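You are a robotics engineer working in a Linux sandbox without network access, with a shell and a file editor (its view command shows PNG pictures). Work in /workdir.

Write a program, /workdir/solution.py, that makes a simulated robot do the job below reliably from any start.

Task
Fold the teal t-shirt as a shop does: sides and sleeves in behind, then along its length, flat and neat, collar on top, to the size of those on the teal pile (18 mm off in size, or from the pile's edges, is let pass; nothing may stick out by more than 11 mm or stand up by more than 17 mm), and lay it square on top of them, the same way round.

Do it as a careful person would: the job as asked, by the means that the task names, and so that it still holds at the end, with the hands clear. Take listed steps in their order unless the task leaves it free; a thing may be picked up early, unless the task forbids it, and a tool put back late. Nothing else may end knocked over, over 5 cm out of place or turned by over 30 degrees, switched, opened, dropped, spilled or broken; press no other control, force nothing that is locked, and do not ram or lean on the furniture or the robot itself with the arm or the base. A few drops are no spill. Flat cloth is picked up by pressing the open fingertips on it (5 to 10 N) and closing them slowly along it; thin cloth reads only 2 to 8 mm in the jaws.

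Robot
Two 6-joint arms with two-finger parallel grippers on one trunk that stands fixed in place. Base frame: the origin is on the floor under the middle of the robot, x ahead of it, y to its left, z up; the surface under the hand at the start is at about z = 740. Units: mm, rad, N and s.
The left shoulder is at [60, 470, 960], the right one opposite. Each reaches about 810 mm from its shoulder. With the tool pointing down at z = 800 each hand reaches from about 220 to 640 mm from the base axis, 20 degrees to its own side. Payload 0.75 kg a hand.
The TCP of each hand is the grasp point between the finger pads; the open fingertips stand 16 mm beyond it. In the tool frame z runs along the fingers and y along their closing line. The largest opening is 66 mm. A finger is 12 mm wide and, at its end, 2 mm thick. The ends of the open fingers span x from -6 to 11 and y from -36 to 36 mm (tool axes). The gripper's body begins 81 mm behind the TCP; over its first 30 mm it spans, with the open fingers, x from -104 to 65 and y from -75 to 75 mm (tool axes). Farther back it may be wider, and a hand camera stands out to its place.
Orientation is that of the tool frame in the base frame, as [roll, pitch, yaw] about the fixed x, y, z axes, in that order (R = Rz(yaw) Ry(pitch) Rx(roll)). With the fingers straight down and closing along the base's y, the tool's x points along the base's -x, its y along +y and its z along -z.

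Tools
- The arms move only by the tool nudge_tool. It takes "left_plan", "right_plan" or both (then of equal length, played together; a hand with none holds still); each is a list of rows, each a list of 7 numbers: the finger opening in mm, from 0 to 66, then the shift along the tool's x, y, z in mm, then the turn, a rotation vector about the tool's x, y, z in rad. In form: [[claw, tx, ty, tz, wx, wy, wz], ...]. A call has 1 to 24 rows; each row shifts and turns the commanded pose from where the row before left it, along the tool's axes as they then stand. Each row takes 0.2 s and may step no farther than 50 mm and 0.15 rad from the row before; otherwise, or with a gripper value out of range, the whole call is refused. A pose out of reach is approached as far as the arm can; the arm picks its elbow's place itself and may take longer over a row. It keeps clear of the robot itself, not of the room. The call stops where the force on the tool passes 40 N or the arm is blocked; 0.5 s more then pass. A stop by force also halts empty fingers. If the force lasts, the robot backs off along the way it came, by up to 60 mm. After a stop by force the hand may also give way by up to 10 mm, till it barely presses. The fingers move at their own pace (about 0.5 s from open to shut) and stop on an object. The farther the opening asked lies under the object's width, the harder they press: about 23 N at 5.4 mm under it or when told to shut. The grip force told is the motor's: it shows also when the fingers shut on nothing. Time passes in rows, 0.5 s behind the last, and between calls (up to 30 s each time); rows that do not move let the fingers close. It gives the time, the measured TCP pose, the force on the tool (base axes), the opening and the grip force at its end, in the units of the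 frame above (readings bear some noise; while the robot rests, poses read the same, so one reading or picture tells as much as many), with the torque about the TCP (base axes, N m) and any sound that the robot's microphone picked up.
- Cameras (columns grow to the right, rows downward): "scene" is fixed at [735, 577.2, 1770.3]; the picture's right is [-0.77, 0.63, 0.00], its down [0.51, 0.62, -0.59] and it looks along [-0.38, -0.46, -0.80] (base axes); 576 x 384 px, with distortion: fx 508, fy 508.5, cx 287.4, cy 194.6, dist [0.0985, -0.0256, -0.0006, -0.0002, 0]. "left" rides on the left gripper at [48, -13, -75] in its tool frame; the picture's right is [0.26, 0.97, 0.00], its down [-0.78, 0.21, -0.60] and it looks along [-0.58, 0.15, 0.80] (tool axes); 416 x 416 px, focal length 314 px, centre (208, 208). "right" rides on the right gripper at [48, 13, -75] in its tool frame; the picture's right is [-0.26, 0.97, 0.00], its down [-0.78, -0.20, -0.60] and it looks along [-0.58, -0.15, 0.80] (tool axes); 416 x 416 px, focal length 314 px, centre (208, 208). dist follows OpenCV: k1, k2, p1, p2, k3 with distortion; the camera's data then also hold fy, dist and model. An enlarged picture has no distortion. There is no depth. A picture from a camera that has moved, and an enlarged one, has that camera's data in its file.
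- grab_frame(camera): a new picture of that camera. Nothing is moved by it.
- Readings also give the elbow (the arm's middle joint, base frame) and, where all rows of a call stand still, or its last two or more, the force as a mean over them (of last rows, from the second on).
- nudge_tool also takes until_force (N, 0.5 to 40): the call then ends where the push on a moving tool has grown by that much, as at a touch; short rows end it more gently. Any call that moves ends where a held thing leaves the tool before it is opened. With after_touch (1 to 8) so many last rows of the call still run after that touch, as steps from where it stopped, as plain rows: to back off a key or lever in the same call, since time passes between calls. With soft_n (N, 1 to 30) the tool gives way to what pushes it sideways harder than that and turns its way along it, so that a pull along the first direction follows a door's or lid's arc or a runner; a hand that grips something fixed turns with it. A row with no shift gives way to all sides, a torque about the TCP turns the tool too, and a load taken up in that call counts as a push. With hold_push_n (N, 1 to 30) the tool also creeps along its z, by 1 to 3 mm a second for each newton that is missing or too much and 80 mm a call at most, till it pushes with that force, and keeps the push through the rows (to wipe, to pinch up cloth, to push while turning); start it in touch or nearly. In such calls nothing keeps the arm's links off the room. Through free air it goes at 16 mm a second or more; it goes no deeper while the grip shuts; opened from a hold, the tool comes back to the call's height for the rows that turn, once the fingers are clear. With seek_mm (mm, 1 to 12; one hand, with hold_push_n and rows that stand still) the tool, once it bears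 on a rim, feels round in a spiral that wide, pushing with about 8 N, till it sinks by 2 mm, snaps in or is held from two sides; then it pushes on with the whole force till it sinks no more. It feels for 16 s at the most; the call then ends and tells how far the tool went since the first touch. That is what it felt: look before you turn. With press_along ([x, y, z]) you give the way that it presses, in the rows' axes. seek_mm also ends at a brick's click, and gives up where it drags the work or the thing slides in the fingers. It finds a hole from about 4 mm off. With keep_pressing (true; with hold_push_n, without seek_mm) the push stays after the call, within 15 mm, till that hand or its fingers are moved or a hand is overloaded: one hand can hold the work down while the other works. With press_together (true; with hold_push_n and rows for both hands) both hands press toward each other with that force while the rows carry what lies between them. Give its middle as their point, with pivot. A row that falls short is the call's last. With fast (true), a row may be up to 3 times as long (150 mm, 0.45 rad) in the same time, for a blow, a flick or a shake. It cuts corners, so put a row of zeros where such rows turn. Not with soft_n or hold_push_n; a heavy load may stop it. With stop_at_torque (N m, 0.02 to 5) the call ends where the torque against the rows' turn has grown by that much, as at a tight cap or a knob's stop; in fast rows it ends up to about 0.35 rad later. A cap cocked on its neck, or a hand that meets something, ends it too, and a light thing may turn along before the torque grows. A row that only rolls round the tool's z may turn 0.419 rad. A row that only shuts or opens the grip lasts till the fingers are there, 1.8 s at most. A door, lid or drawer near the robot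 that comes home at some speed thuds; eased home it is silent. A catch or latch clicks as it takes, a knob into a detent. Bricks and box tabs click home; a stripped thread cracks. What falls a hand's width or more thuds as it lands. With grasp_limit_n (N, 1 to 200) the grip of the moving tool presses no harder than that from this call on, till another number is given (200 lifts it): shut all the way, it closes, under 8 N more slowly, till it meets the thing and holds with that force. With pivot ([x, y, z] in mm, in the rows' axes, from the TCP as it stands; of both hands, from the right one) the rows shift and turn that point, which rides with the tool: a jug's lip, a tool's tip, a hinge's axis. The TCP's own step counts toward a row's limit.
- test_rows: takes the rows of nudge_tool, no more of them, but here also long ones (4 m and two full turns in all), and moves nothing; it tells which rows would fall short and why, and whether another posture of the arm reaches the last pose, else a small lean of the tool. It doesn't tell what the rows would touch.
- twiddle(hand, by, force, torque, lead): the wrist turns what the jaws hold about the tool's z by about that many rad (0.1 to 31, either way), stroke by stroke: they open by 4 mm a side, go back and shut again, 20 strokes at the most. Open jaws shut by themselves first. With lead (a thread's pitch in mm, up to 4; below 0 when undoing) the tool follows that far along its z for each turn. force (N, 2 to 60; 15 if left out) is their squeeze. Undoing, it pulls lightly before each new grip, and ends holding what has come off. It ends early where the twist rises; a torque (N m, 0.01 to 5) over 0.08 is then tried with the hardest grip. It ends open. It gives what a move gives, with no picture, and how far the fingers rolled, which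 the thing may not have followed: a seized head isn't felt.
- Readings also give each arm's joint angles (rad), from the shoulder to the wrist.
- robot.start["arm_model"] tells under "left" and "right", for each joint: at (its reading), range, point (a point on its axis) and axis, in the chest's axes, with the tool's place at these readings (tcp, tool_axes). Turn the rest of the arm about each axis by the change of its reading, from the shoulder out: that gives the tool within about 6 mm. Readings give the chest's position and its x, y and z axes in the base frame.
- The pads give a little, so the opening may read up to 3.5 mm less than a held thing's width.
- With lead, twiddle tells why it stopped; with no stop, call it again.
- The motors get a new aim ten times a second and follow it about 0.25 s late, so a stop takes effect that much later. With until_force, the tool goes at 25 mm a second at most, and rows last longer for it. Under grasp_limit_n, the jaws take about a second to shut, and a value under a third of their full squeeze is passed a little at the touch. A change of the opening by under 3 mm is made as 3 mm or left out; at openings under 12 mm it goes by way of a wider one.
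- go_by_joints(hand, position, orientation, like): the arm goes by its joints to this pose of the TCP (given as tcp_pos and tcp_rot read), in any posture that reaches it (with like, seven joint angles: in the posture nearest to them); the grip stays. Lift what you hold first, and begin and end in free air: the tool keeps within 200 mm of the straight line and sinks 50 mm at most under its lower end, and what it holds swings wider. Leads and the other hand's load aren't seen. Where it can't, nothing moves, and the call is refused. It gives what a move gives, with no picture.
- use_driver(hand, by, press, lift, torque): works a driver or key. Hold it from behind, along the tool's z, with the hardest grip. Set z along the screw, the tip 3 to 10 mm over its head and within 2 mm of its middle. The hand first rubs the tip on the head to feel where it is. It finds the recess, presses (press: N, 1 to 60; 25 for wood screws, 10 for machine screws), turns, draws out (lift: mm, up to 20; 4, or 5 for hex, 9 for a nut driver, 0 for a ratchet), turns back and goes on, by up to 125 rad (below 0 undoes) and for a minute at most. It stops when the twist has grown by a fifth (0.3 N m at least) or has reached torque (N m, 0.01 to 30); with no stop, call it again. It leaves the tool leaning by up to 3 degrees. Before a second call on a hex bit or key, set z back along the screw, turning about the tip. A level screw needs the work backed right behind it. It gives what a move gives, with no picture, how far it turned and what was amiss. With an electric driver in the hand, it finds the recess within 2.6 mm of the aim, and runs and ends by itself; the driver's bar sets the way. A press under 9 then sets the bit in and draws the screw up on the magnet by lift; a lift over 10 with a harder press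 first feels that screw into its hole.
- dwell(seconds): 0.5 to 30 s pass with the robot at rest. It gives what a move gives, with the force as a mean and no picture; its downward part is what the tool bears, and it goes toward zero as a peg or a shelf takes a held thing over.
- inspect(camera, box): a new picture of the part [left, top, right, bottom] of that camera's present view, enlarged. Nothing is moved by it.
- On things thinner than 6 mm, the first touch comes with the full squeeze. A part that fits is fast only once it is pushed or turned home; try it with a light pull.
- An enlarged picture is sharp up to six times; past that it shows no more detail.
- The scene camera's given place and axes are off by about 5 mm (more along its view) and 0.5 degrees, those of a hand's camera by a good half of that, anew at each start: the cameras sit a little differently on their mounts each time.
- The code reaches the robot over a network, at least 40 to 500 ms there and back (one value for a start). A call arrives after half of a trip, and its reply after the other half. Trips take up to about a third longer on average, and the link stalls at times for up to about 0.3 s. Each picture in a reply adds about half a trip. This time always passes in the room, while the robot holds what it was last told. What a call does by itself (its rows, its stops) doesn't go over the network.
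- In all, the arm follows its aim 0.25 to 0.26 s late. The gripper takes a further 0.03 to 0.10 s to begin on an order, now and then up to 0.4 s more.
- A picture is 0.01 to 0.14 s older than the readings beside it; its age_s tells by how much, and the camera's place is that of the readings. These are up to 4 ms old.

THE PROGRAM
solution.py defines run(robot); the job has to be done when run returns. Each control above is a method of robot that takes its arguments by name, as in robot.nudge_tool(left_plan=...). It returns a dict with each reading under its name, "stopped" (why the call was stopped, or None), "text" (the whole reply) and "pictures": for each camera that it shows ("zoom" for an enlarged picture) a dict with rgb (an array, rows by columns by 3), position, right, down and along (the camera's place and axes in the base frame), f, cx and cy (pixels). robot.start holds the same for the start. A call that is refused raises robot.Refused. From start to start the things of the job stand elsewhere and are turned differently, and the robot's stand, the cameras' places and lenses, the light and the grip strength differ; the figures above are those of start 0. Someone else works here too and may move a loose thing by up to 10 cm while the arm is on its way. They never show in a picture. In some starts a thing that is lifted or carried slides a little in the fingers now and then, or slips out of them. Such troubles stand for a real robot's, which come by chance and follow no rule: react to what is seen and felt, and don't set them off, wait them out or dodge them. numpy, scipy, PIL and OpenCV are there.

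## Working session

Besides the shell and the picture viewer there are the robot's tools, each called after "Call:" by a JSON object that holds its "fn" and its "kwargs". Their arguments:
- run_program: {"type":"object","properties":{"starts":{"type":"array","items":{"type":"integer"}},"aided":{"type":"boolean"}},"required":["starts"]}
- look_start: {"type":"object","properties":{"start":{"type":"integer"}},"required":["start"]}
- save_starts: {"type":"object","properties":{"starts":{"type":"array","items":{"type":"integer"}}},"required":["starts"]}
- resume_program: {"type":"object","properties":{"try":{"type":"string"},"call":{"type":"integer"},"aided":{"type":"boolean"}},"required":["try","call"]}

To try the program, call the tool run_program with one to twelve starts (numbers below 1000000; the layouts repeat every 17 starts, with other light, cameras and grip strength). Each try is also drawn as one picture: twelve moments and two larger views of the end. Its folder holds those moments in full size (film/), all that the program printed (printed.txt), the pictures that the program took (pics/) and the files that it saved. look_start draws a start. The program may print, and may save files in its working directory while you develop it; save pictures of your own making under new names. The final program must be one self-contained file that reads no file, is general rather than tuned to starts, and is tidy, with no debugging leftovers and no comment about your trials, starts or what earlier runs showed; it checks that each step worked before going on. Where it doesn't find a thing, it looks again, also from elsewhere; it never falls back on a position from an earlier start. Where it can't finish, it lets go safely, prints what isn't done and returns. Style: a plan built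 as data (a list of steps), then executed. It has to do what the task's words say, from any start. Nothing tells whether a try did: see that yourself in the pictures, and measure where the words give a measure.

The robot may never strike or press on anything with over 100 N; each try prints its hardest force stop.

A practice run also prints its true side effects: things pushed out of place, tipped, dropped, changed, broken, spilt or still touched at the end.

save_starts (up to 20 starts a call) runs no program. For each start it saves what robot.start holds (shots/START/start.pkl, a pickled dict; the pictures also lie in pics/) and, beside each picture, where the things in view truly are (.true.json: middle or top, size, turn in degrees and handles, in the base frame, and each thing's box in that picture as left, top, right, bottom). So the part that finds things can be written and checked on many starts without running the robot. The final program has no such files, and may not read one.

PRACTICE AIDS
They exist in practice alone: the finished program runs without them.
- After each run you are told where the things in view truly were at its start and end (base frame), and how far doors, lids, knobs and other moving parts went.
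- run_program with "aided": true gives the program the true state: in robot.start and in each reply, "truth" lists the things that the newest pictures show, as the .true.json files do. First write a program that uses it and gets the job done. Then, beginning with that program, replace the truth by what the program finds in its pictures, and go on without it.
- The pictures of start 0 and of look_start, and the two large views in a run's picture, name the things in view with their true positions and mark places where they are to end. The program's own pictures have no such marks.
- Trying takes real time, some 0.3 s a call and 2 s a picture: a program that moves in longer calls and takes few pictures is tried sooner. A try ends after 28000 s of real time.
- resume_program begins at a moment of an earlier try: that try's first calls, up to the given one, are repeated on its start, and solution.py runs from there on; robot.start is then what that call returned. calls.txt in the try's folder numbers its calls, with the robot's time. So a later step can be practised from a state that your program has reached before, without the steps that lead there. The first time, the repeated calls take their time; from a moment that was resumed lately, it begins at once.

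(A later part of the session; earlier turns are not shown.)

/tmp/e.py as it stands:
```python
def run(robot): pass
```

```bash
cd /workdir/d3; cat e.py
```

```text
# ---------------------------------------------------------------- the steps

OVERVIEW = [((340, 215, 1260), (340, 100), 1.57), ((450, 215, 1230), (610, 100), 1.57)]
SURVEY = [((300, 250, 1250), (450, 200), -2.4), ((330, 300, 1150), (480, 250), 0), ((450, 250, 1050), (500, 300), 0),
          ((330, 520, 1200), (480, 560), 0), ((400, 500, 1250), (450, 520), 1.7), ((330, 330, 1250), (480, 200), 1.57)] + OVERVIEW
STRIP_EDGE, STRIP_TURN = np.array([283., 126.]), 0.1


class Job:
    """What the steps share: the arms, the pile's place and where it belongs, and the shirt as last seen."""

    def __init__(self, robot):
        self.arms = Arms(robot)
        self.pile = self.home = self.shirt = None
        self.first_way, self.regrasps, self.on_pile = (0, 1), 1, False

    def sweep(self, stations, middle=0.):
        """Views from the left hand's stations and their mirror images for the right hand."""
        views = []
        for (x, y, z), (to_x, to_y), down in stations:
            views += self.arms.look(**{h: looking(h, [x, middle + s * y, z], [to_x, middle + s * to_y], s * down)
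                                       for h, s in SIDE.items()})
        return views

    def find_shirt(self, views, height=0.):
        pieces = Map(views, height).pieces(footprint(self.pile, 18))
        expect(pieces, 'the shirt is not in sight')
        self.shirt = pieces[0]
        return self.shirt

    def overview(self, middle=0., height=0., name='o'):
        order = -1 if self.arms.where('left')[0] > 430 else 1
        views = self.sweep(OVERVIEW[::order], middle)
        record(self, views, name, middle)  # DEV
        return self.find_shirt(views, height)

    def find_pile(self, near, without=False):
        """Looks down on the pile, from a second place if it is not where it was expected."""
        for _ in range(3):
            views = self.arms.look(right=looking_down('right', near[:2]))
            pieces = Map(views, PILE_TOP + (11 if self.on_pile else -5)).pieces(without, 15000)
            expect(pieces, 'the pile is not in sight')
            shape = min(pieces, key=lambda piece: np.linalg.norm(piece.middle - near[:2]))
            self.pile, size = shape.box(near[2])
            record_pile(self, views, size)  # DEV
            if np.linalg.norm((self.pile - near)[:2]) < 45:
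                break
            near = self.pile
        return shape

    def slide_pile(self, goal, weights, left_limit, without=False):
        for _ in range(5):
            off = off_goal(self.pile, goal, weights)[0]
            if off < 14:
                break
            push, cost = next_push(self.pile, goal, weights, left_limit)
            log('PUSH', self.pile.round(2), goal.round(2), round(off), 'cost', round(cost), push.places[-1, 0].round(2))  # DEV
            if cost > 1.5 * off - 6:
                break
            push_pile(self.arms, push)
            self.find_pile(push.places[-1, 0], without)
        return off_goal(self.pile, goal, weights)[0]


def survey(job):
    """Calibrates the arms on the table's marks, and finds the pile and the shirt."""
    views = []
    for middle in (0., -120., 120.):
        views += job.sweep(SURVEY if not views else SURVEY[3:], middle)
        agreeing = [job.arms.calibration.fit(views, reach) for reach in (70, 16)][-1]
        log(agreeing)  # DEV
        for piece in Map(views, PILE_TOP - 5).pieces():
            emblem = piece.emblem()
            if emblem is not None:
                place, size = piece.box(angle_of(piece.middle - emblem))
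                log('PIECE', place.round(2), size.round(), round(piece.area / size.prod(), 2))  # DEV
                if np.abs(size / 2 - PILE_HALF).max() < 22 and piece.area > 0.8 * size.prod():
                    job.pile = place
        if job.pile is not None and min(agreeing.values()) >= 40:
            break
    draw(views, 'm0.png')  # DEV
    expect(job.pile is not None, 'the teal pile is not in sight')
    job.find_shirt(views[-6:])


def tip_pose(hand, shirt, toward, depth):
    tip, out = shirt.tip(toward)
    yaws = sorted((angle_of(out), angle_of(-out)), key=lambda yaw: abs(wrap(yaw - azimuth(hand, tip))))
    return pinch_pose(hand, tip - depth * out, yaws)


def take_tip(job, hand, toward, viewpoint, depth=20., shirt=None):
    """Pinches the shirt where it reaches farthest that way, looking anew before each further try."""
    for extra in (0, 8, 16, 40):
        q = tip_pose(hand, shirt or job.find_shirt(job.arms.look(**{hand: viewpoint})), toward, depth + extra)
        shirt = None
        if q is not None:
            job.arms.pinch(44., 7., **{hand: q})
            if job.arms.holds(hand):
                return
            job.arms.release([hand], OPEN)
    raise Trouble('the fingers did not get a corner of the shirt')


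def take_corner(job):
    """The left hand takes the shirt by an outer point."""
    ways = [w for w in (job.first_way, (0, 1), (-1, 1), (-1, 0), (1, 0)) if tip_pose('left', job.shirt, w, 20) is not None]
    expect(ways, 'the shirt lies out of reach')
    tip = job.shirt.tip(ways[0])[0]
    viewpoint = looking('left', [max(tip[0] - 60, 270), tip[1] + 50, 1020], tip)
    job.arms.move(left=viewpoint, right=looking('right', [380, -330, 1100], [420, -100]))
    take_tip(job, 'left', ways[0], viewpoint)


def take_diagonal(job):
    """Hung by one point and trailed aside, the shirt ends in its farthest corner, which the other hand takes."""
    arms, holder = job.arms, 'left'
    for _ in range(job.regrasps):
        free, s = OTHER[holder], SIDE[holder]
        if arms.gap[free] == 0:
            arms.release([free], OPEN, rise=40)
        arms.carry(**{holder: [arms.aim(holder, 150) + shift([-20, -s * 40]), aloft(holder, [350, -s * 50, 1200]),
                               aloft(holder, [320, -s * 110, 1355])],
                      free: [looking(free, [380, -s * 380, 1100], [420, -s * 150])] * 3})
        viewpoint = looking(free, [360, -s * 130, 1080], [380, -s * 30])
        trail = ((320, -110, 1300), (340, 60, 1235), (380, 220, 1110), (400, 390, 960))
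        arms.carry(**{holder: [aloft(holder, [x, s * y, z]) for x, y, z in trail],
                      free: [arms.aim(free)] * 2 + [looking(free, [380, -s * 250, 1080], [400, -s * 60]), viewpoint]})
        take_tip(job, free, (0, -s), viewpoint, 24.)
        holder = free
    arms.carry(**{holder: arms.aim(holder, 150), OTHER[holder]: aloft(OTHER[holder], [380, -SIDE[holder] * 350, 1080])})


def take_sleeves(job):
    """Laid out by its diagonal, the shirt trails its free sleeve near the hand that has the hem, which changes over."""
    arms, middle = job.arms, 115.
    stations = ((330, 1190), (280, 1160), (290, 1110), (420, 1040), (590, 870))
    arms.carry(**{h: [aloft(h, [x, middle + s * 245, z]) for x, z in stations] for h, s in SIDE.items()})
    for hand in ('right', 'left'):
        s = SIDE[hand]
        viewpoint = looking(hand, [350, middle + s * 225, 1130], [380, middle + s * 105])
        arms.move(gaps={hand: OPEN}, **{hand: [arms.aim(hand), arms.aim(hand), arms.aim(hand, 100) + shift([-30, 0]), viewpoint]})
        shirt = job.find_shirt([arms.view(hand)])
        record(job, KEPT_VIEWS[-1:], 'm2')  # DEV
        if hand == 'left' or shirt.tip((-1, 0))[0][1] < middle + 10:
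            take_tip(job, hand, (-1, s * 0.36), viewpoint, shirt=shirt)
            break
        take_tip(job, hand, (0.7, -1), looking(hand, [500, -180, 1080], [530, -80]), 24.)
    other = OTHER[hand]
    arms.carry(**{hand: arms.aim(hand, 230) + shift([0, -80 if hand == 'right' else 0]),
                  other: aloft(other, [500, 280 if other == 'left' else -210, 1020], -0.9 * SIDE[other])})


def side_by_side(middle, half, height, turned=0., inward=0.3):
    line = way(np.pi / 2 + turned)
    return {h: fingers_at(h, np.array(middle) + s * half * line, height, turned - s * np.pi / 2, -s * inward * line)
            for h, s in SIDE.items()}


def lay_by_sleeves(job):
    """Lays the shirt down away from the robot, so that its hem lies flat in front."""
    y = np.clip(job.pile[1] + 415, 0, 40)
    stations = ((380, 205, 470), (250, 225, 460))
    job.arms.carry(**path(*[side_by_side((x, y), half, height) for x, half, height in stations]))
    job.arms.carry(**path(*[side_by_side((x, y), 225, height) for x, height in ((250, 400), (400, 290), (560, 120), (625, 25))]))
    job.arms.release(HANDS, 44.)
    shirt = job.overview(name='m4')
    width = np.linalg.norm(shirt.tip((-1, 1))[0] - shirt.tip((-1, -1))[0])
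    log('M4', round(width), shirt.area, shirt.tip((-1, 1))[0], shirt.tip((-1, -1))[0])  # DEV
    expect(290 < width < 385, 'the hem does not lie spread')


def pinch_near(hand, xy, inward, yaw, **options):
    """The pose for a pinch at xy, or as little farther inward as the arm needs."""
    for depth in (0, 6, 12, 20, 30):
        q = pinch_pose(hand, xy + depth * inward, [yaw], most_turn=0.5, **options)
        if q is not None:
            log('TAKE', hand, xy.round(), round(yaw, 2), depth, q.round(2))  # DEV
            return q
    raise Trouble('the cloth lies out of reach')


def lay_by_hem(job):
    """Hangs the shirt by the corners of its hem and lays it down toward the robot, flat with the collar away."""
    arms = job.arms
    corners = {h: job.shirt.tip((-1, s))[0] for h, s in SIDE.items()}
    line = unit(corners['left'] - corners['right'])
    up = -across(line)
    arms.grasp(34., {h: pinch_near(h, corners[h] + 17 * up - 14 * s * line, up, angle_of(-s * line)) for h, s in SIDE.items()},
               dict.fromkeys(HANDS, 8 * up))
    half = Pair(arms).span / 2 + 4
    rising = (((340, 0), half - 4, 170), ((480, 0), half, 380), ((620, -4), half, 485), ((722, -8), half, 475, -0.06))
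    arms.carry(rest=2, **path(*[side_by_side(*station) for station in rising]))
    sinking = ((665, 425), (570, 360), (470, 280), (380, 180), (308, 82), (281, 32))
    arms.carry(**path(*[side_by_side((x, 56 - 0.088 * x), half, height, -0.085) for x, height in sinking]))
    arms.move(25, **side_by_side((270, 32), half, 6, -0.085, 0.15))
    arms.release(HANDS, 46., (-14, 0))
    shirt = job.overview(15., name='m5')
    hem, along = body_of(shirt)
    widths = np.diff(shirt.edges(hem, along, np.arange(40, 250, 30)), axis=0)[0]
    length, emblem = shirt.span(hem, along)[1], shirt.emblem()
    log('M5', hem.round(), along.round(3), widths.round(), round(length), None if emblem is None else spin(emblem - hem, -angle_of(along)).round())  # DEV
    expect(np.abs(widths - 348).max() < 32 and 435 < length < 505, 'the shirt does not lie flat')
    if emblem is None:
        job.first_way = (-1, -1)
    expect(emblem is not None, 'the shirt lies face down')
    expect(np.abs(spin(emblem - hem, -angle_of(along)) - [length - 168, 0]).max() < 25, 'the shirt does not lie straight')


def body_of(shirt):
    """The middle of the spread shirt's hem, and the way from there to its collar."""
    middle, along = shirt.axis(shirt.middle, way(-0.08), np.arange(-170, 1, 10))
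    return middle + along * shirt.span(middle, along, 120)[0], along


def tuck_first_side(job):
    """Hangs the shirt by the line of the first fold, turns it across and lays it down over that side and sleeve."""
    arms, width = job.arms, V['sw']
    hem, along = body_of(job.shirt)
    right = -across(along)
    at_hem, at_collar = (hem + right * (half - 9) for half in V['halves'])
    ends = job.shirt.span(at_hem, along, 6)[0] + 18, job.shirt.span(at_collar, along, 6)[1] - 21
    poses = {'left': pinch_near('left', at_hem + along * ends[0], along, angle_of(along)),
             'right': pinch_near('right', at_collar + along * ends[1], -along, angle_of(along))}
    arms.grasp(width, poses, {'left': 6 * along, 'right': -6 * along}, least=2.3)
    pair, out, heading = Pair(arms), way(STRIP_TURN), np.pi / 2 + STRIP_TURN
    end = STRIP_EDGE + out * (width / 2 + 5)
    arms.carry(rest=3, **path(pair(pair.middle + [3, 10], pair.heading, 70, keep=1),
                              pair(pair.middle + [5, 45], pair.heading - 0.3, 180, keep=0.5),
                              pair((480, 25), heading + 0.65, 300), pair((575, 110), heading + 0.2, 378),
                              pair(end + 338 * out, heading, 366, slack=-3)))

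    def laying(ahead, height):
        return pair(end + ahead * out, heading, height, 0.35, (0, -0.4 * (ahead < 200)), slack=-3)

    arms.carry(38, **path(*[laying(*p) for p in ((310, 305), (250, 238), (195, 168), (160, 125), (95, 70), (50, 35))]))
    arms.move(25, **path(laying(14, 16), laying(0, 10)))
    arms.settle(**laying(0, 10))
    arms.release(HANDS, width + 4, -out * V['wipe1'])
    shirt = job.overview(STRIP_EDGE[1], 3., name='f0')
    edge, along = near_edge_of(shirt)
    far, near = shirt.edges(edge, along, np.arange(-180, 201, 20))
    emblem = shirt.emblem()
    log('F0', edge.round(), along.round(3), near.round(), (near - far)[-9:].round(), shirt.span(edge, along).round(), None if emblem is None else spin(emblem - edge, -angle_of(along)).round())  # DEV
    expect(emblem is not None and np.abs(near).max() < 20 and np.abs(far[-8:] + 275).max() < 40, 'the first side is not tucked in well')


def near_edge_of(shirt):
    return shirt.axis(STRIP_EDGE + 100 * way(STRIP_TURN), way(np.pi / 2 + STRIP_TURN), np.arange(-170, 171, 10), (0, 1))


def tuck_second_side(job):
    """Lifts the line of the second fold until that side and sleeve hang, and lays it back over them."""
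    arms, width = job.arms, V['sw']
    edge, along = near_edge_of(job.shirt)
    out = -across(along)
    at_hem, at_collar = (edge + out * (2 * half - 15) for half in V['halves'])
    ends = job.shirt.span(at_hem, along, 6)[1] - 18, job.shirt.span(at_collar, along, 6)[0] + 21
    poses = {'left': pinch_near('left', at_hem + along * ends[0], -along, angle_of(-along)),
             'right': pinch_near('right', at_collar + along * ends[1], along, angle_of(along))}
    arms.grasp(width, poses, {'left': -6 * along, 'right': 6 * along}, least=2.3)
    pair = Pair(arms)
    end = pair.middle - out * ((pair.middle - (at_hem + at_collar) / 2) @ out + V['short'])

    def over(back, height, forward=0.):
        return pair(end - back * out, pair.heading, height, forward, keep=1., slack=-3)

    arms.carry(35, rest=2, **path(over(18, 42), over(53, 95), over(98, 133), over(128, V['apex'])))
    arms.carry(28, **path(*[over(back, height, V['lean2']) for back, height in ((124, 112), (87, 66), (47, 34), (13, 16), (0, 10))]))
    arms.settle(**over(0, 10, V['lean2']))
    arms.release(HANDS, width + 4, out * V['wipe2'])
    shirt = job.overview(STRIP_EDGE[1], 6., name='f1')
    collar, along = strip_of(shirt, along)
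    widths = np.diff(shirt.edges(collar, along, np.arange(50, 451, 25)), axis=0)[0]
    emblem = shirt.emblem()
    log('F1', collar.round(), along.round(3), widths.round(), shirt.span(collar, along).round(), None if emblem is None else spin(emblem - collar, -angle_of(along)).round())  # DEV
    expect(emblem is not None and 150 < widths.min() and widths.max() < 250, 'the second side is not tucked in well')


def strip_of(shirt, along):
    """The middle of the strip's collar end, and the way from there along the strip."""
    half = np.diff(shirt.span(shirt.middle, along))[0] / 2 - 45
    middle, along = shirt.axis(shirt.middle, along, np.linspace(-half, half, 30))
    return middle + along * shirt.span(middle, along)[0], along


def fetch_pile(job):
    """Slides the pile up to the shirt, where both hands reach it."""
    limit = job.shirt.points[:, 1].min() - 6
    shirt = grown(job.shirt.mask, 12)
    job.arms.move(left=parked('left'), right=job.arms.aim('right'))
    job.find_pile(job.pile, shirt)
    job.home = job.pile if job.home is None else job.home
    goal = np.array([V['px'], limit - 6 - PILE_HALF @ way(V['pa'])[::-1], V['pa']])
    off = job.slide_pile(goal, np.array([0.8, 0.9, 75]), limit, shirt)
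    log('FETCHED', job.pile.round(2), goal.round(2), round(off))  # DEV
    expect(off < 40, 'the pile did not come near enough')


def fold_onto(job, place, top, along, chest, name):
    """Hangs the strip by the line of its cross fold and lays it down with the collar on top."""
    arms, width = job.arms, V['lw']
    collar, along = strip_of(job.shirt, along)
    line = -across(along)
    right, left = job.shirt.edges(collar, along, chest + np.arange(-40, 1, 10)).mean(1)
    crease, half = collar + along * chest - line * (right + left) / 2, (left - right) / 2 - V['inset']
    lean = np.arccos((half - 22) / 142) - 0.75
    poses = {h: pinch_near(h, crease + s * half * line, -s * line, angle_of(-s * line), height=4., least_lean=lean) for h, s in SIDE.items()}
    arms.move(gaps=dict.fromkeys(HANDS, width), **{h: poses[h] + shift(s * 40 * line, 150) for h, s in SIDE.items()})
    arms.grasp(width, poses, {h: s * 3 * line for h, s in SIDE.items()}, V['lpush'], least=4.6)
    pair, forward = Pair(arms), way(place[2])
    skew, length = wrap(pair.heading - angle_of(line)), (pair.middle - collar) @ along
    heading = place[2] + np.pi / 2 + 0.7 * skew
    end = place[:2] - forward * (length / 2 - 12) + across(forward) * ((pair.middle - crease) @ line)
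    log('FOLD', 'skew', round(skew, 3), 'length', round(length), 'half', round(half), 'lean', round(lean, 2), 'end', end.round())  # DEV

    def both(middle, heading, height, forward=0., slack=V['slack']):
        reached = -pair(middle, heading, height, forward, (lean, lean), slack=slack)['left'][3:5] @ way(heading)
        return pair(middle, heading, height, forward, (lean, lean + V['sym'] * (reached - lean)), slack=slack)

    toward = -along * V['peel'] if np.cos(pair.heading - heading) > 0.5 else 0. * along
    hanging = both(end + forward * V['hang'], heading, top + 252)
    arms.carry(35, **path(*[both(pair.middle + toward * share, pair.heading, height, slack=8) for share, height in ((0.2, 60), (0.7, 170), (1, 260))]))
    arms.carry(35, **path(both((pair.middle + toward + end + forward * V['hang']) / 2, (pair.heading + heading) / 2, top + 265, slack=8),
                          both(end + forward * V['hang'], heading, top + 252, slack=8)))
    arms.settle(**hanging)
    zoom(arms.robot, name + 'h', at(end + forward * V['hang'], top + 130), (80, 75))  # DEV
    tilt = next((t for t in np.arange(V['flean'], -0.3, -0.05) if reaches('left', both(end - 22 * forward, heading, top + 15, t)['left'])), -0.3)
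    log('TILT', round(tilt, 2))  # DEV
    lags = arms.lags(**hanging)
    stations = [both(end + forward * V['hang'] * share, heading, top + height, max(tilt, 0.35 * share))
                for share, height in ((0.89, 203), (0.64, 138), (0.36, 74), (0.16, 38))]
    arms.carry(30, **{h: [q + lags[h] * [1, 1, 0.5, 0, 0, 0] for q in qs] for h, qs in path(*stations).items()})
    job.on_pile = top > 0
    for _ in range(2):
        arms.settle(**both(end, heading, top + V['plow'], tilt))
    arms.release(HANDS, V['lgap'], -forward * V['lwipe'])
    arms.move(**{h: [arms.aim(h, 40) + shift([30, s * 70]), aloft(h, [380, place[1] + s * 260, 1080])] for h, s in SIDE.items()})


def fold_on_table(job):
    if V['two']:
        place = np.array([412., 70., 0.25])
        fold_onto(job, place, 0., way(np.pi / 2 + STRIP_TURN), V['chest'] + 22, 'g0')
        views = job.sweep(OVERVIEW, 70.)
        job.find_shirt(views, 14.)
        record_packet(job, views, place, 0., 'g0')  # DEV


def fold_onto_pile(job):
    fold_onto(job, job.pile, PILE_TOP, way(0.25 + np.pi) if V['two'] else way(np.pi / 2 + STRIP_TURN), V['chest'], 'g1')
    place = job.pile
    job.find_pile(place)
    record_packet(job, KEPT_VIEWS[-1:], place, PILE_TOP, 'g1')  # DEV
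    job.pile = place


def return_pile(job):
    """Slides the pile back to where it stood."""
    off = job.slide_pile(job.home, np.array([0.8, 0.8, 70]), 60., False if job.on_pile else grown(job.shirt.mask, 12))
    job.arms.move(**{h: parked(h) for h in HANDS})
    expect(off < 35, 'the pile is not back in its place')


def start_over(job):
    """Leaves the shirt loose in the middle of the table, the hands empty and the pile in its place."""
    arms = job.arms
    holder = next((h for h in HANDS if arms.holds(h)), None)
    free = [h for h in HANDS if h != holder]
    arms.release(free, OPEN, rise=90)
    arms.move(**{h: parked(h) for h in free})
    if holder is None and job.on_pile:
        holder, spot = 'right', job.pile[:2] + spin(np.array([70., 60.]), job.pile[2])
        arms.grasp(50., {holder: pinch_near(holder, spot, -way(job.pile[2]), job.pile[2], height=PILE_TOP + 8)},
                   {holder: -20 * way(job.pile[2])})
    if holder:
        lowering = ((340, -60, 1300), (320, 60, 1340), (350, 70, 1150), (370, 110, 960), (380, 190, 830))
        arms.move(**{holder: [arms.aim(holder, 100)] + [aloft(holder, p) for p in lowering]})
        arms.release([holder], OPEN)
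    job.on_pile, job.regrasps = False, 2
    job.overview(40., name='r')
    if job.home is not None:
        return_pile(job)


# ---------------------------------------------------------------- the plan

PLAN = [('take the shirt by a corner', take_corner),
        ('take the opposite corner', take_diagonal),
        ('take both sleeves', take_sleeves),
        ('lay the shirt out by its sleeves', lay_by_sleeves),
        ('lay it flat by its hem', lay_by_hem),
        ('tuck in the first side and sleeve', tuck_first_side),
        ('tuck in the second side and sleeve', tuck_second_side),
        ('fold it on the table', fold_on_table),
        ('slide the pile within reach', fetch_pile),
        ('fold the shirt along its length onto the pile', fold_onto_pile),
        ('slide the pile back', return_pile)]


def run(robot):
    choose_variant(robot)  # DEV
    job = Job(robot)
    survey(job)
    for attempt in range(3):
        try:
            if attempt:
                start_over(job)
            for name, step in PLAN:
                log('STEP', name)  # DEV
                step(job)
                job.first_way = (0.45, 1)
            break
        except Trouble as trouble:
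            print(f'{name}: {trouble}')
            log('TROUBLE', name, trouble)  # DEV
            if job.arms.reading['time_s'] > 200:
                break
        except Exception:  # DEV
            import traceback; log('CRASH', traceback.format_exc()); break  # DEV
    finish(job)  # DEV
```

```bash
cd /workdir/d3; cat b.py d.py; cat ../m3.sh; ls /workdir /workdir/sim; ls /workdir/tries 2>/dev/null | tail -30
```

```text
# ---------------------------------------------------------------- seeing

CELL = 2.
CORNER = np.array([100., -900.])
MAP_SHAPE = (420, 760)
FINGER_OUTLINES = ([(0, 95), (126, 92), (126, 156), (0, 382)], [(308, 141), (416, 204), (416, 416), (328, 416), (285, 190)])
TABLE_TINT = np.array([0.35, -0.4])
EMBLEM_RADIUS = 42.


def place_of(cells):
    return CORNER + CELL * np.asarray(cells, float)


MAP = place_of(np.moveaxis(np.indices(MAP_SHAPE), 0, -1)).astype(np.float32)


def disc(radius):
    size = 2 * int(round(radius / CELL)) + 1
    return cv2.getStructuringElement(cv2.MORPH_ELLIPSE, (size, size))


def grown(mask, radius):
    return cv2.dilate(mask.astype(np.uint8), disc(radius)) > 0


def shrunk(mask, radius):
    return cv2.erode(mask.astype(np.uint8), disc(radius), borderValue=0) > 0


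def blurred(image, sigma, mask=None):
    if mask is None:
        return cv2.GaussianBlur(image.astype(np.float32), (0, 0), sigma)
    return blurred(image * mask, sigma) / (blurred(mask, sigma) + 1e-4)


class View:
    """A picture of a hand's camera, with its colours as red and blue against green, and its light."""

    def __init__(self, hand, picture, q):
        self.hand, self.joints, self.read_tcp = hand, joints(hand, q), q[:3]
        self.eye = np.array(picture['position'], float)
        self.rot = np.column_stack([picture[k] for k in ('right', 'down', 'along')]).astype(float)
        self.mount = axes(q).T @ (self.eye - q[:3]), axes(q).T @ self.rot
        self.focal, self.centre = float(picture['f']), np.array([picture['cx'], picture['cy']], float) - 0.5
        self.rgb = np.asarray(picture['rgb'])  # DEV
        clear = np.ones(picture['rgb'].shape[:2], np.uint8)
        for outline in FINGER_OUTLINES:
            cv2.fillPoly(clear, [np.array(outline, np.int32)], 0)
        self.clear = clear if hand == 'left' else clear[:, ::-1].copy()
        logs = np.log(blurred(np.asarray(picture['rgb']), 0.7) + 4)
        self.colours = np.dstack([logs[..., 0] - logs[..., 1], logs[..., 2] - logs[..., 1], logs[..., 1]])
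        brown = (self.clear > 0) & (np.abs(self.colours[..., :2] - TABLE_TINT).max(2) < 0.17) & (logs[..., 1] > 3.9)
        if brown.mean() > 0.08:
            self.colours[..., :2] -= (np.median(self.colours[brown, :2], axis=0) - TABLE_TINT).astype(np.float32)

    def pixels(self, xy, height=0.):
        d = (xy - self.eye[:2]).astype(np.float32) @ self.rot[:2].astype(np.float32)
        d += ((TABLE + height - self.eye[2]) * self.rot[2]).astype(np.float32)
        return np.where(d[..., 2:] > 1, d[..., :2] / np.maximum(d[..., 2:], 1) * self.focal + self.centre, -9).astype(np.float32)

    def rays(self, xy):
        pixels = self.pixels(xy)
        return np.column_stack([(pixels - self.centre) / self.focal, np.ones(len(pixels))])

    def from_above(self, height=0.):
        """Red, blue and light as maps of the plane at that height, and where the maps are filled."""
        pixels = self.pixels(MAP, height)
        colours = cv2.remap(self.colours, pixels, None, cv2.INTER_LINEAR, borderMode=cv2.BORDER_REPLICATE)
        steep = np.linalg.norm(MAP - self.eye[:2].astype(np.float32), axis=2) < 1.5 * (self.eye[2] - TABLE - height)
        return (*cv2.split(colours), (cv2.remap(self.clear, pixels, None, cv2.INTER_NEAREST) > 0) & steep)


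def is_table(red, blue):
    return (np.abs(red - TABLE_TINT[0]) < 0.13) & (np.abs(blue - TABLE_TINT[1]) < 0.2)


def is_card(red, blue, light):
    return (red < -0.05) & (blue > -0.06) & (light > 4.2)


def is_teal(red, blue):
    return (red < 0.05) & (blue < -0.1 - 0.4 * np.maximum(red + 0.15, 0)) & (blue > -0.6)


def marks_of(view):
    """Scratches on the table and creases in flat card as a map, and the cells where they stand out."""
    red, blue, light, seen = view.from_above()
    fine = light - 3.2 - cv2.medianBlur(np.clip(light * 100 - 320, 0, 255).astype(np.uint8), 11).astype(np.float32) / 100
    marks = np.zeros(MAP_SHAPE, np.float32)
    for flat, sign in ((is_table(red, blue), 1), (is_card(red, blue, light), -1)):
        flat = shrunk(grown(flat & seen, 4), 12)
        if flat.sum() > 500:
            relief = (fine - blurred(fine, 5, flat)) * sign
            marks += np.clip(relief / (1.48 * np.median(np.abs(relief[flat]))) - 1, 0, 7) * flat
    strength = cv2.cornerMinEigenVal(marks, 5)
    cells = np.argwhere((strength == cv2.dilate(strength, disc(14))) & (strength > 0.15))
    return marks, cells[np.argsort(-strength[tuple(cells.T)])[:50]], seen


def matches(a, b, reach, half=12):
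    """Pairs of places on the maps of two views that show the same marks."""
    span, found = half + int(reach / CELL), []
    wide_a, wide_b = np.pad(a[0], span), np.pad(b[0], span)
    for i, j in a[1][b[2][tuple(a[1].T)]]:
        patch = wide_a[i + span - half:i + span + half + 1, j + span - half:j + span + half + 1]
        window = wide_b[i:i + 2 * span + 1, j:j + 2 * span + 1]
        energy = cv2.boxFilter(window ** 2, -1, patch.shape, normalize=False)[half:-half, half:-half]
        score = cv2.matchTemplate(window, patch, cv2.TM_CCORR) / np.sqrt((energy + 20) * ((patch ** 2).sum() + 20))
        u, v = np.unravel_index(score.argmax(), score.shape)
        if score[u, v] > 0.5 and 0 < min(u, v) and max(u, v) < len(score) - 1:
            peak = [(s[0] - s[2]) / (2 * (s[0] - 2 * s[1] + s[2]) - 1e-9) for s in (score[u - 1:u + 2, v], score[u, v - 1:v + 2])]
            found.append([i, j, i + u + peak[0] + half - span, j + v + peak[1] + half - span])
    found = np.array(found, np.float32).reshape(-1, 2, 2)
    if len(found) >= 5:
        fit, good = cv2.estimateAffine2D(found[:, 0].copy(), found[:, 1].copy(), ransacReprojThreshold=2.2)
        if fit is not None and good.sum() >= 5 and np.abs(fit[:, :2] - np.eye(2)).max() < 0.25:
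            return place_of(found[good[:, 0] > 0])
    return found[:0]


class Calibration:
    """Each arm's joint offsets and camera mount, found from marks that several views have in common."""
    SPREAD = np.array([*np.radians([1., .6, .6, 3., 2., 2., .3, .3, .3]), 2., 2., 2.])

    def __init__(self):
        self.values = np.zeros((2, 12))

    def offsets(self, hand):
        return (self.values[HANDS.index(hand)] * self.SPREAD)[:6]

    def cameras(self, views, values):
        own = values[[HANDS.index(v.hand) for v in views]] * self.SPREAD
        tcp, rot = tool_at(np.array([SHOULDER[v.hand] for v in views]), np.array([v.joints for v in views]) + own[:, :6])
        eye = tcp + np.einsum('nij,nj->ni', rot, np.array([v.mount[0] for v in views]) + own[:, 9:])
        return tcp, eye, rot @ turn(own[:, 6:9]) @ np.array([v.mount[1] for v in views])

    def correct(self, views):
        for view, _, eye, rot in zip(views, *self.cameras(views, self.values)):
            view.eye, view.rot = eye, rot

    def fit(self, views, reach):
        """Refines the values and returns, for each hand, how many marks agree with them."""
        marks, owners, rays = [marks_of(v) for v in views], [], []
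        for a in range(len(views)):
            for b in range(a):
                found = matches(marks[a], marks[b], reach)
                owners += [(a, b)] * len(found)
                rays += list(zip(views[a].rays(found[:, 0]), views[b].rays(found[:, 1])))
        if not owners:
            return dict.fromkeys(HANDS, 0)
        owners, rays, read = np.array(owners), np.array(rays), np.array([v.read_tcp for v in views])

        def misfit(values, loose):
            tcp, eye, rot = self.cameras(views, values.reshape(2, 12))
            ray, eye = np.einsum('nkij,nkj->nki', rot[owners], rays), eye[owners]
            hit = eye[..., :2] + ray[..., :2] * (TABLE + 0.5 - eye[..., 2:]) / ray[..., 2:]
            gap = hit[:, 0] - hit[:, 1]
            gap = gap / np.sqrt(1 + np.linalg.norm(gap, axis=1, keepdims=True) / loose) / loose ** 0.5
            return np.concatenate([gap.ravel(), values, (tcp - read).ravel() / 15])

        for loose in (6., 1.):
            result = optimize.least_squares(misfit, self.values.ravel(), args=(loose,), loss='soft_l1', max_nfev=12)
            self.values = result.x.reshape(2, 12)
        self.correct(views)
        agree = np.linalg.norm(result.fun[:2 * len(owners)].reshape(-1, 2), axis=1) < 1.3
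        log('  calib', len(owners), agree.sum(), np.degrees(self.offsets('left')).round(1), np.degrees(self.offsets('right')).round(1))  # DEV
        return {h: int(np.isin(owners[agree], [k for k, v in enumerate(views) if v.hand == h]).any(1).sum()) for h in HANDS}


class Map:
    """What several views show of the plane at one height, each place taken from the steepest view."""

    def __init__(self, views, height=0.):
        self.red, blue, light, weights = (np.zeros(MAP_SHAPE, np.float32) for _ in range(4))
        for view in views:
            *layers, seen = view.from_above(height)
            off = np.linalg.norm(MAP - view.eye[:2].astype(np.float32), axis=2)
            weight = seen / (off + 0.35 * (view.eye[2] - TABLE))
            better = weight > weights
            for ours, new in zip((self.red, blue, light, weights), (*layers, weight)):
                ours[better] = new[better]
        self.teal = grown(shrunk((weights > 0) & is_teal(self.red, blue) & (light < 5.45), 4), 4)
        self.cloth = ndimage.binary_fill_holes(shrunk(grown(self.teal, 6), 6))

    def pieces(self, without=False, least=4000.):
        """The separate pieces of teal cloth, the largest first."""
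        count, labels, stats, _ = cv2.connectedComponentsWithStats((self.cloth & ~np.asarray(without)).astype(np.uint8))
        order = sorted(range(1, count), key=lambda k: -stats[k, 4])
        masks = [labels == k for k in order if stats[k, 4] * CELL ** 2 > least]
        return [Shape(mask, mask & ~self.teal) for mask in masks if np.median(self.red[mask]) < -0.12]


class Shape:
    """A piece of cloth as the map shows it."""

    def __init__(self, mask, ink):
        self.mask, self.ink, self.points = mask, ink, MAP[mask].astype(float)
        self.middle, self.area = self.points.mean(0), mask.sum() * CELL ** 2
        contours = cv2.findContours(mask.astype(np.uint8), cv2.RETR_EXTERNAL, cv2.CHAIN_APPROX_NONE)[0]
        self.outline = place_of(max(contours, key=len)[:, 0, ::-1])

    def tip(self, toward):
        """Where the cloth reaches farthest that way, and the way that it points there."""
        reach = self.outline @ unit(toward)
        tip = self.outline[reach > reach.max() - 3].mean(0)
        tip = self.outline[np.linalg.norm(self.outline - tip, axis=1).argmin()]
        return tip, unit(tip - self.points[np.linalg.norm(self.points - tip, axis=1) < 45].mean(0))

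    def span(self, origin, along, breadth=1e4):
        """From where to where the cloth lies on a line, or in a band round it."""
        offsets = self.points - origin
        lengths = (offsets @ along)[np.abs(offsets @ across(along)) < breadth]
        expect(len(lengths) > 20, 'the cloth does not lie where it was laid')
        return np.percentile(lengths, [0.2, 99.8])

    def edges(self, origin, along, stations):
        """How far the right and the left edge lie to the left of a line, at these lengths along it."""
        return np.array([self.span(origin + along * length, across(along), 4) for length in stations]).T

    def axis(self, origin, along, stations, weights=(0.5, 0.5)):
        """The line that runs with the edges: half way between them, or with other weights nearer to one."""
        for _ in range(3):
            slope, offset = np.polyfit(stations, np.array(weights) @ self.edges(origin, along, stations), 1)
            origin, along = origin + across(along) * offset, way(angle_of(along) + np.arctan(slope))
        return origin, along

    def box(self, near_angle):
        """The least box round the cloth: its place and turn, and its size."""
        middle, size, degrees = cv2.minAreaRect(self.outline.astype(np.float32))
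        quarters = np.round((near_angle - np.radians(degrees)) / (np.pi / 2))
        return np.array([*middle, np.radians(degrees) + quarters * np.pi / 2]), np.array(size[::-1] if quarters % 2 else size)

    def emblem(self):
        """The middle of the round print on the chest, or None if it does not show."""
        stamp = disc(EMBLEM_RADIUS).astype(np.float32)
        share = cv2.filter2D(self.ink.astype(np.float32), -1, stamp / stamp.sum())
        return MAP[share > share.max() - 0.04].mean(0).astype(float) if share.max() > 0.4 else None


# ---------------------------------------------------------------- sliding the pile

PILE_HALF = np.array([120., 107.])
PILE_TOP, PILE_GYRATION = 41., 88.


def footprint(place, margin):
    """The map's cells under the pile when it has this place (x, y, turn)."""
    return (np.abs(spin(MAP - place[:2], -place[2])) < PILE_HALF + margin).all(2)


def beyond(v):
    return np.maximum(v, 0)


def grid(*ranges):
    return np.stack(np.meshgrid(*ranges, indexing='ij'), -1).reshape(-1, len(ranges))


class Push:
    """The arcs that take the pile from places to others when the right fingertips push on one of its faces."""

    def __init__(self, start, end, left_limit):
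        start, end = np.broadcast_arrays(np.atleast_2d(start), np.atleast_2d(end))
        change = end - start
        turned = change[:, 2]
        self.travel = np.hypot(change[:, 0], change[:, 1]) / np.sinc(turned / 2 / np.pi) + 1e-6
        heading = np.arctan2(change[:, 1], change[:, 0]) - turned / 2 - start[:, 2]
        face = np.round(heading / (np.pi / 2)).astype(int)
        skew, depth, breadth = heading - face * np.pi / 2, PILE_HALF[face % 2], PILE_HALF[1 - face % 2]
        ideal_spot = (-turned / self.travel * PILE_GYRATION ** 2 - depth * np.sin(skew)) / np.cos(skew)
        spot = np.clip(ideal_spot, 48 - breadth, breadth - 48)
        share = np.linspace(0, 1, 13)[:, None]
        chord = self.travel * share * np.sinc(turned * share / 2 / np.pi)
        course = start[:, 2] + heading + turned * share / 2
        self.places = start + np.stack([chord * np.cos(course), chord * np.sin(course), turned * share], -1)
        self.facing = self.places[..., 2] + face * np.pi / 2
        self.tips = self.places[..., :2] + spin(np.stack([-depth - 6, spot], -1), self.facing)
        self.cost = (0.02 * self.travel + 30 * skew ** 2 + 150 * beyond(np.abs(skew) - 0.5) + 8 * (spot / 60) ** 2
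                     + 0.8 * beyond(np.abs(ideal_spot - spot) - 12) + 2 * self.clash(left_limit))

    def clash(self, left_limit):
        """By how much the hand leaves its reach, or it or the pile meets the trunk or passes the limit on the left."""
        ahead = np.stack([np.cos(self.facing), np.sin(self.facing)], -1)
        wrist = np.linalg.norm(self.tips - 50 * ahead - SHOULDER['right'][:2], axis=-1)
        hand = (beyond(wrist - 600) + beyond(230 - wrist) + beyond(self.tips[..., 1] + 25 - left_limit)
                + beyond(TRUNK_FRONT + 70 + 90 * beyond(ahead[..., 0]) - self.tips[..., 0]))
        corners = self.places[:, :, None, :2] + spin(PILE_HALF * grid((1, -1), (1, -1)), self.places[..., 2:])
        pile = (beyond(TRUNK_FRONT + 45 - corners[..., 0]) + beyond(corners[..., 1] - left_limit)).max(2)
        return hand.max(0) + beyond(pile - pile[0]).max(0)


def off_goal(places, goal, weights):
    change = np.atleast_2d(places) - goal
    return np.linalg.norm(np.column_stack([spin(change[:, :2], -goal[2]), change[:, 2]]) * weights, axis=1)


def next_push(place, goal, weights, left_limit):
    """The best push: to a place near the goal, or to one from which a second push gets there."""
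    near = goal + grid(np.arange(-24, 25, 4), np.arange(-24, 25, 4), np.arange(-.2, .21, .025))
    via = grid(np.arange(320, 581, 12), np.arange(-760, -160, 20), np.arange(-.9, .91, .1))
    second = Push(via, goal, left_limit)
    costs = np.append(0.5 * Push(place, near, left_limit).cost + 1.5 * off_goal(near, goal, weights),
                      0.35 * Push(place, via, left_limit).cost + 0.5 * second.cost + 0.015 * second.travel + 12)
    return Push(place, np.vstack([near, via])[costs.argmin()], left_limit), costs.min()


def push_pile(arms, push):
    """Pushes low on the bottom shirt, stretch by stretch, with the height put right before each."""
    facing, tips = push.facing[:, 0], push.tips[:, 0]
    ahead = azimuth('right', tips[6])
    yaw = facing - facing[6] + ahead + wrap(facing[6] - ahead)

    def pushing(k, back=0., height=V['pushh']):
        return fingers_at('right', tips[k] - back * way(facing[k]), height, yaw[k], V['pushlean'] * way(facing[k]))

    if max(abs(yaw[k] - azimuth('right', pushing(k, 28)[:3] - WRIST * axes(pushing(k, 28))[:, 2])) for k in (0, 6, 12)) > 2.8:
        yaw -= np.pi * np.sign(yaw[6] - ahead)
    arms.move(gaps={'right': OPEN}, right=[pushing(0, 40, 170), pushing(0, 28, 24)], left=[parked('left')] * 2)
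    arms.settle(right=pushing(0, 28))
    stride = 1 if push.travel[0] > 240 else 2 if push.travel[0] > 120 else 4
    stations = list(range(0, 13, stride))
    try:
        for stretch in np.array_split(stations, 1 + int(push.travel[0] / 130)):
            lag = arms.lags(right=None)['right']
            arms.move(step=30, right=[pushing(k) + lag * [0.6, 0.6, 0.7, 0, 0, 0] for k in stretch])
        arms.settle(right=pushing(12))
    except Trouble as trouble:
        print('while sliding the pile:', trouble)
    back = -way(facing[-1])
    arms.move(right=[arms.aim('right', 4) + shift(25 * back), arms.aim('right', 140) + shift(35 * back)])


#!/bin/bash
cd /workdir; ./mk.sh d3/a.py d3/b.py d3/dev.py d3/v.py d3/c.py d3/d.py d3/e.py
/workdir:
__pycache__
b.sh
d2
d3
dev
errs.py
g.py
gaps.py
ld.py
m3.sh
mk.sh
mock.py
mont.py
pics
r.py
runs
shots
sim
solution.py
start0

/workdir/sim:
cl.py
lib.py
t1.py
t2.py
t3.py
t4.py
t5.py
t6.py
t7.py
t8.py
twin.py
w1.py
w2.py
w3.py
```

```bash
cd /workdir; ls runs | tail -15; ls runs/018_start11; cat g.py; cat errs.py; cat mk.sh; wc -l sim/*.py
```

```text
018_start6
018_start7
018_start9
tw_start0
tw_start1
tw_start11
tw_start13
tw_start15
tw_start16
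tw_start2
tw_start3
tw_start4
tw_start6
tw_start7
tw_start9
calls.txt
f0.png
f1.png
film
film.png
g1.png
g1h.png
g1z.png
log.txt
m0.png
m2.png
m4.png
m5.png
p.png
p_1.png
p_10.png
p_2.png
p_3.png
p_4.png
p_5.png
p_6.png
p_7.png
p_8.png
p_9.png
pics
printed.txt
solution.py
views.pkl
import sys,cv2,numpy as np,os
run=sys.argv[1]; starts=sys.argv[2].split(','); names=sys.argv[3].split(','); H=int(sys.argv[4]) if len(sys.argv)>4 else 300
rows=[]
for s in starts:
    row=[]
    for n in names:
        im=cv2.imread(f'/workdir/runs/{run}_start{s}/{n}.png')
        if im is None: continue
        if im.shape[:2]==(420,760): im=im[70:390,90:500]
        im=cv2.resize(im,(im.shape[1]*H//im.shape[0],H),interpolation=cv2.INTER_AREA); cv2.putText(im,f'{s} {n}',(3,12),0,0.45,(0,255,255)); row.append(im)
    if row: rows.append(np.hstack(row))
cols=int(sys.argv[5]) if len(sys.argv)>5 else 1
W=max(r.shape[1] for r in rows); rows=[np.pad(r,((0,0),(0,W-r.shape[1]),(0,0))) for r in rows]
while len(rows)%cols: rows.append(rows[0]*0)
cv2.imwrite('/tmp/a.png',np.vstack([np.hstack(rows[k:k+cols]) for k in range(0,len(rows),cols)]))
import sys,re
ON=False
for l in open(f'/workdir/runs/{sys.argv[1]}/log.txt'):
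    if l.startswith(('STEP','TAKE','PAIR','PUSH','PILE','  SLAB','   pinch','   RECL','TROUBLE')):
        if len(sys.argv)<3 or ON: print(l.rstrip()[:110])
    m=re.match(r' t ([\d.]+) (.*?)\|',l); 
    if m:
        t=float(m[1]); ON=len(sys.argv)<3 or float(sys.argv[2])<=t<=float(sys.argv[3])
        if ON: print(t,m[2].strip()[:14],*[re.sub(r'\s+',' ',p.replace('.]',']').replace('. ',' ').replace('[ ','[').replace(',','').replace('gap ','g').replace('err ','e')).strip() for p in l.split('|')[1:]])
    elif 'ON' not in globals(): ON=False
#!/bin/bash
cd /workdir; cat "$@" > solution.py; python3 -m py_compile solution.py && date
  123 sim/cl.py
   51 sim/lib.py
   15 sim/t1.py
   15 sim/t2.py
    4 sim/t3.py
   22 sim/t4.py
    9 sim/t5.py
   12 sim/t6.py
   20 sim/t7.py
   13 sim/t8.py
   80 sim/twin.py
   22 sim/w1.py
   18 sim/w2.py
   14 sim/w3.py
  418 total
```

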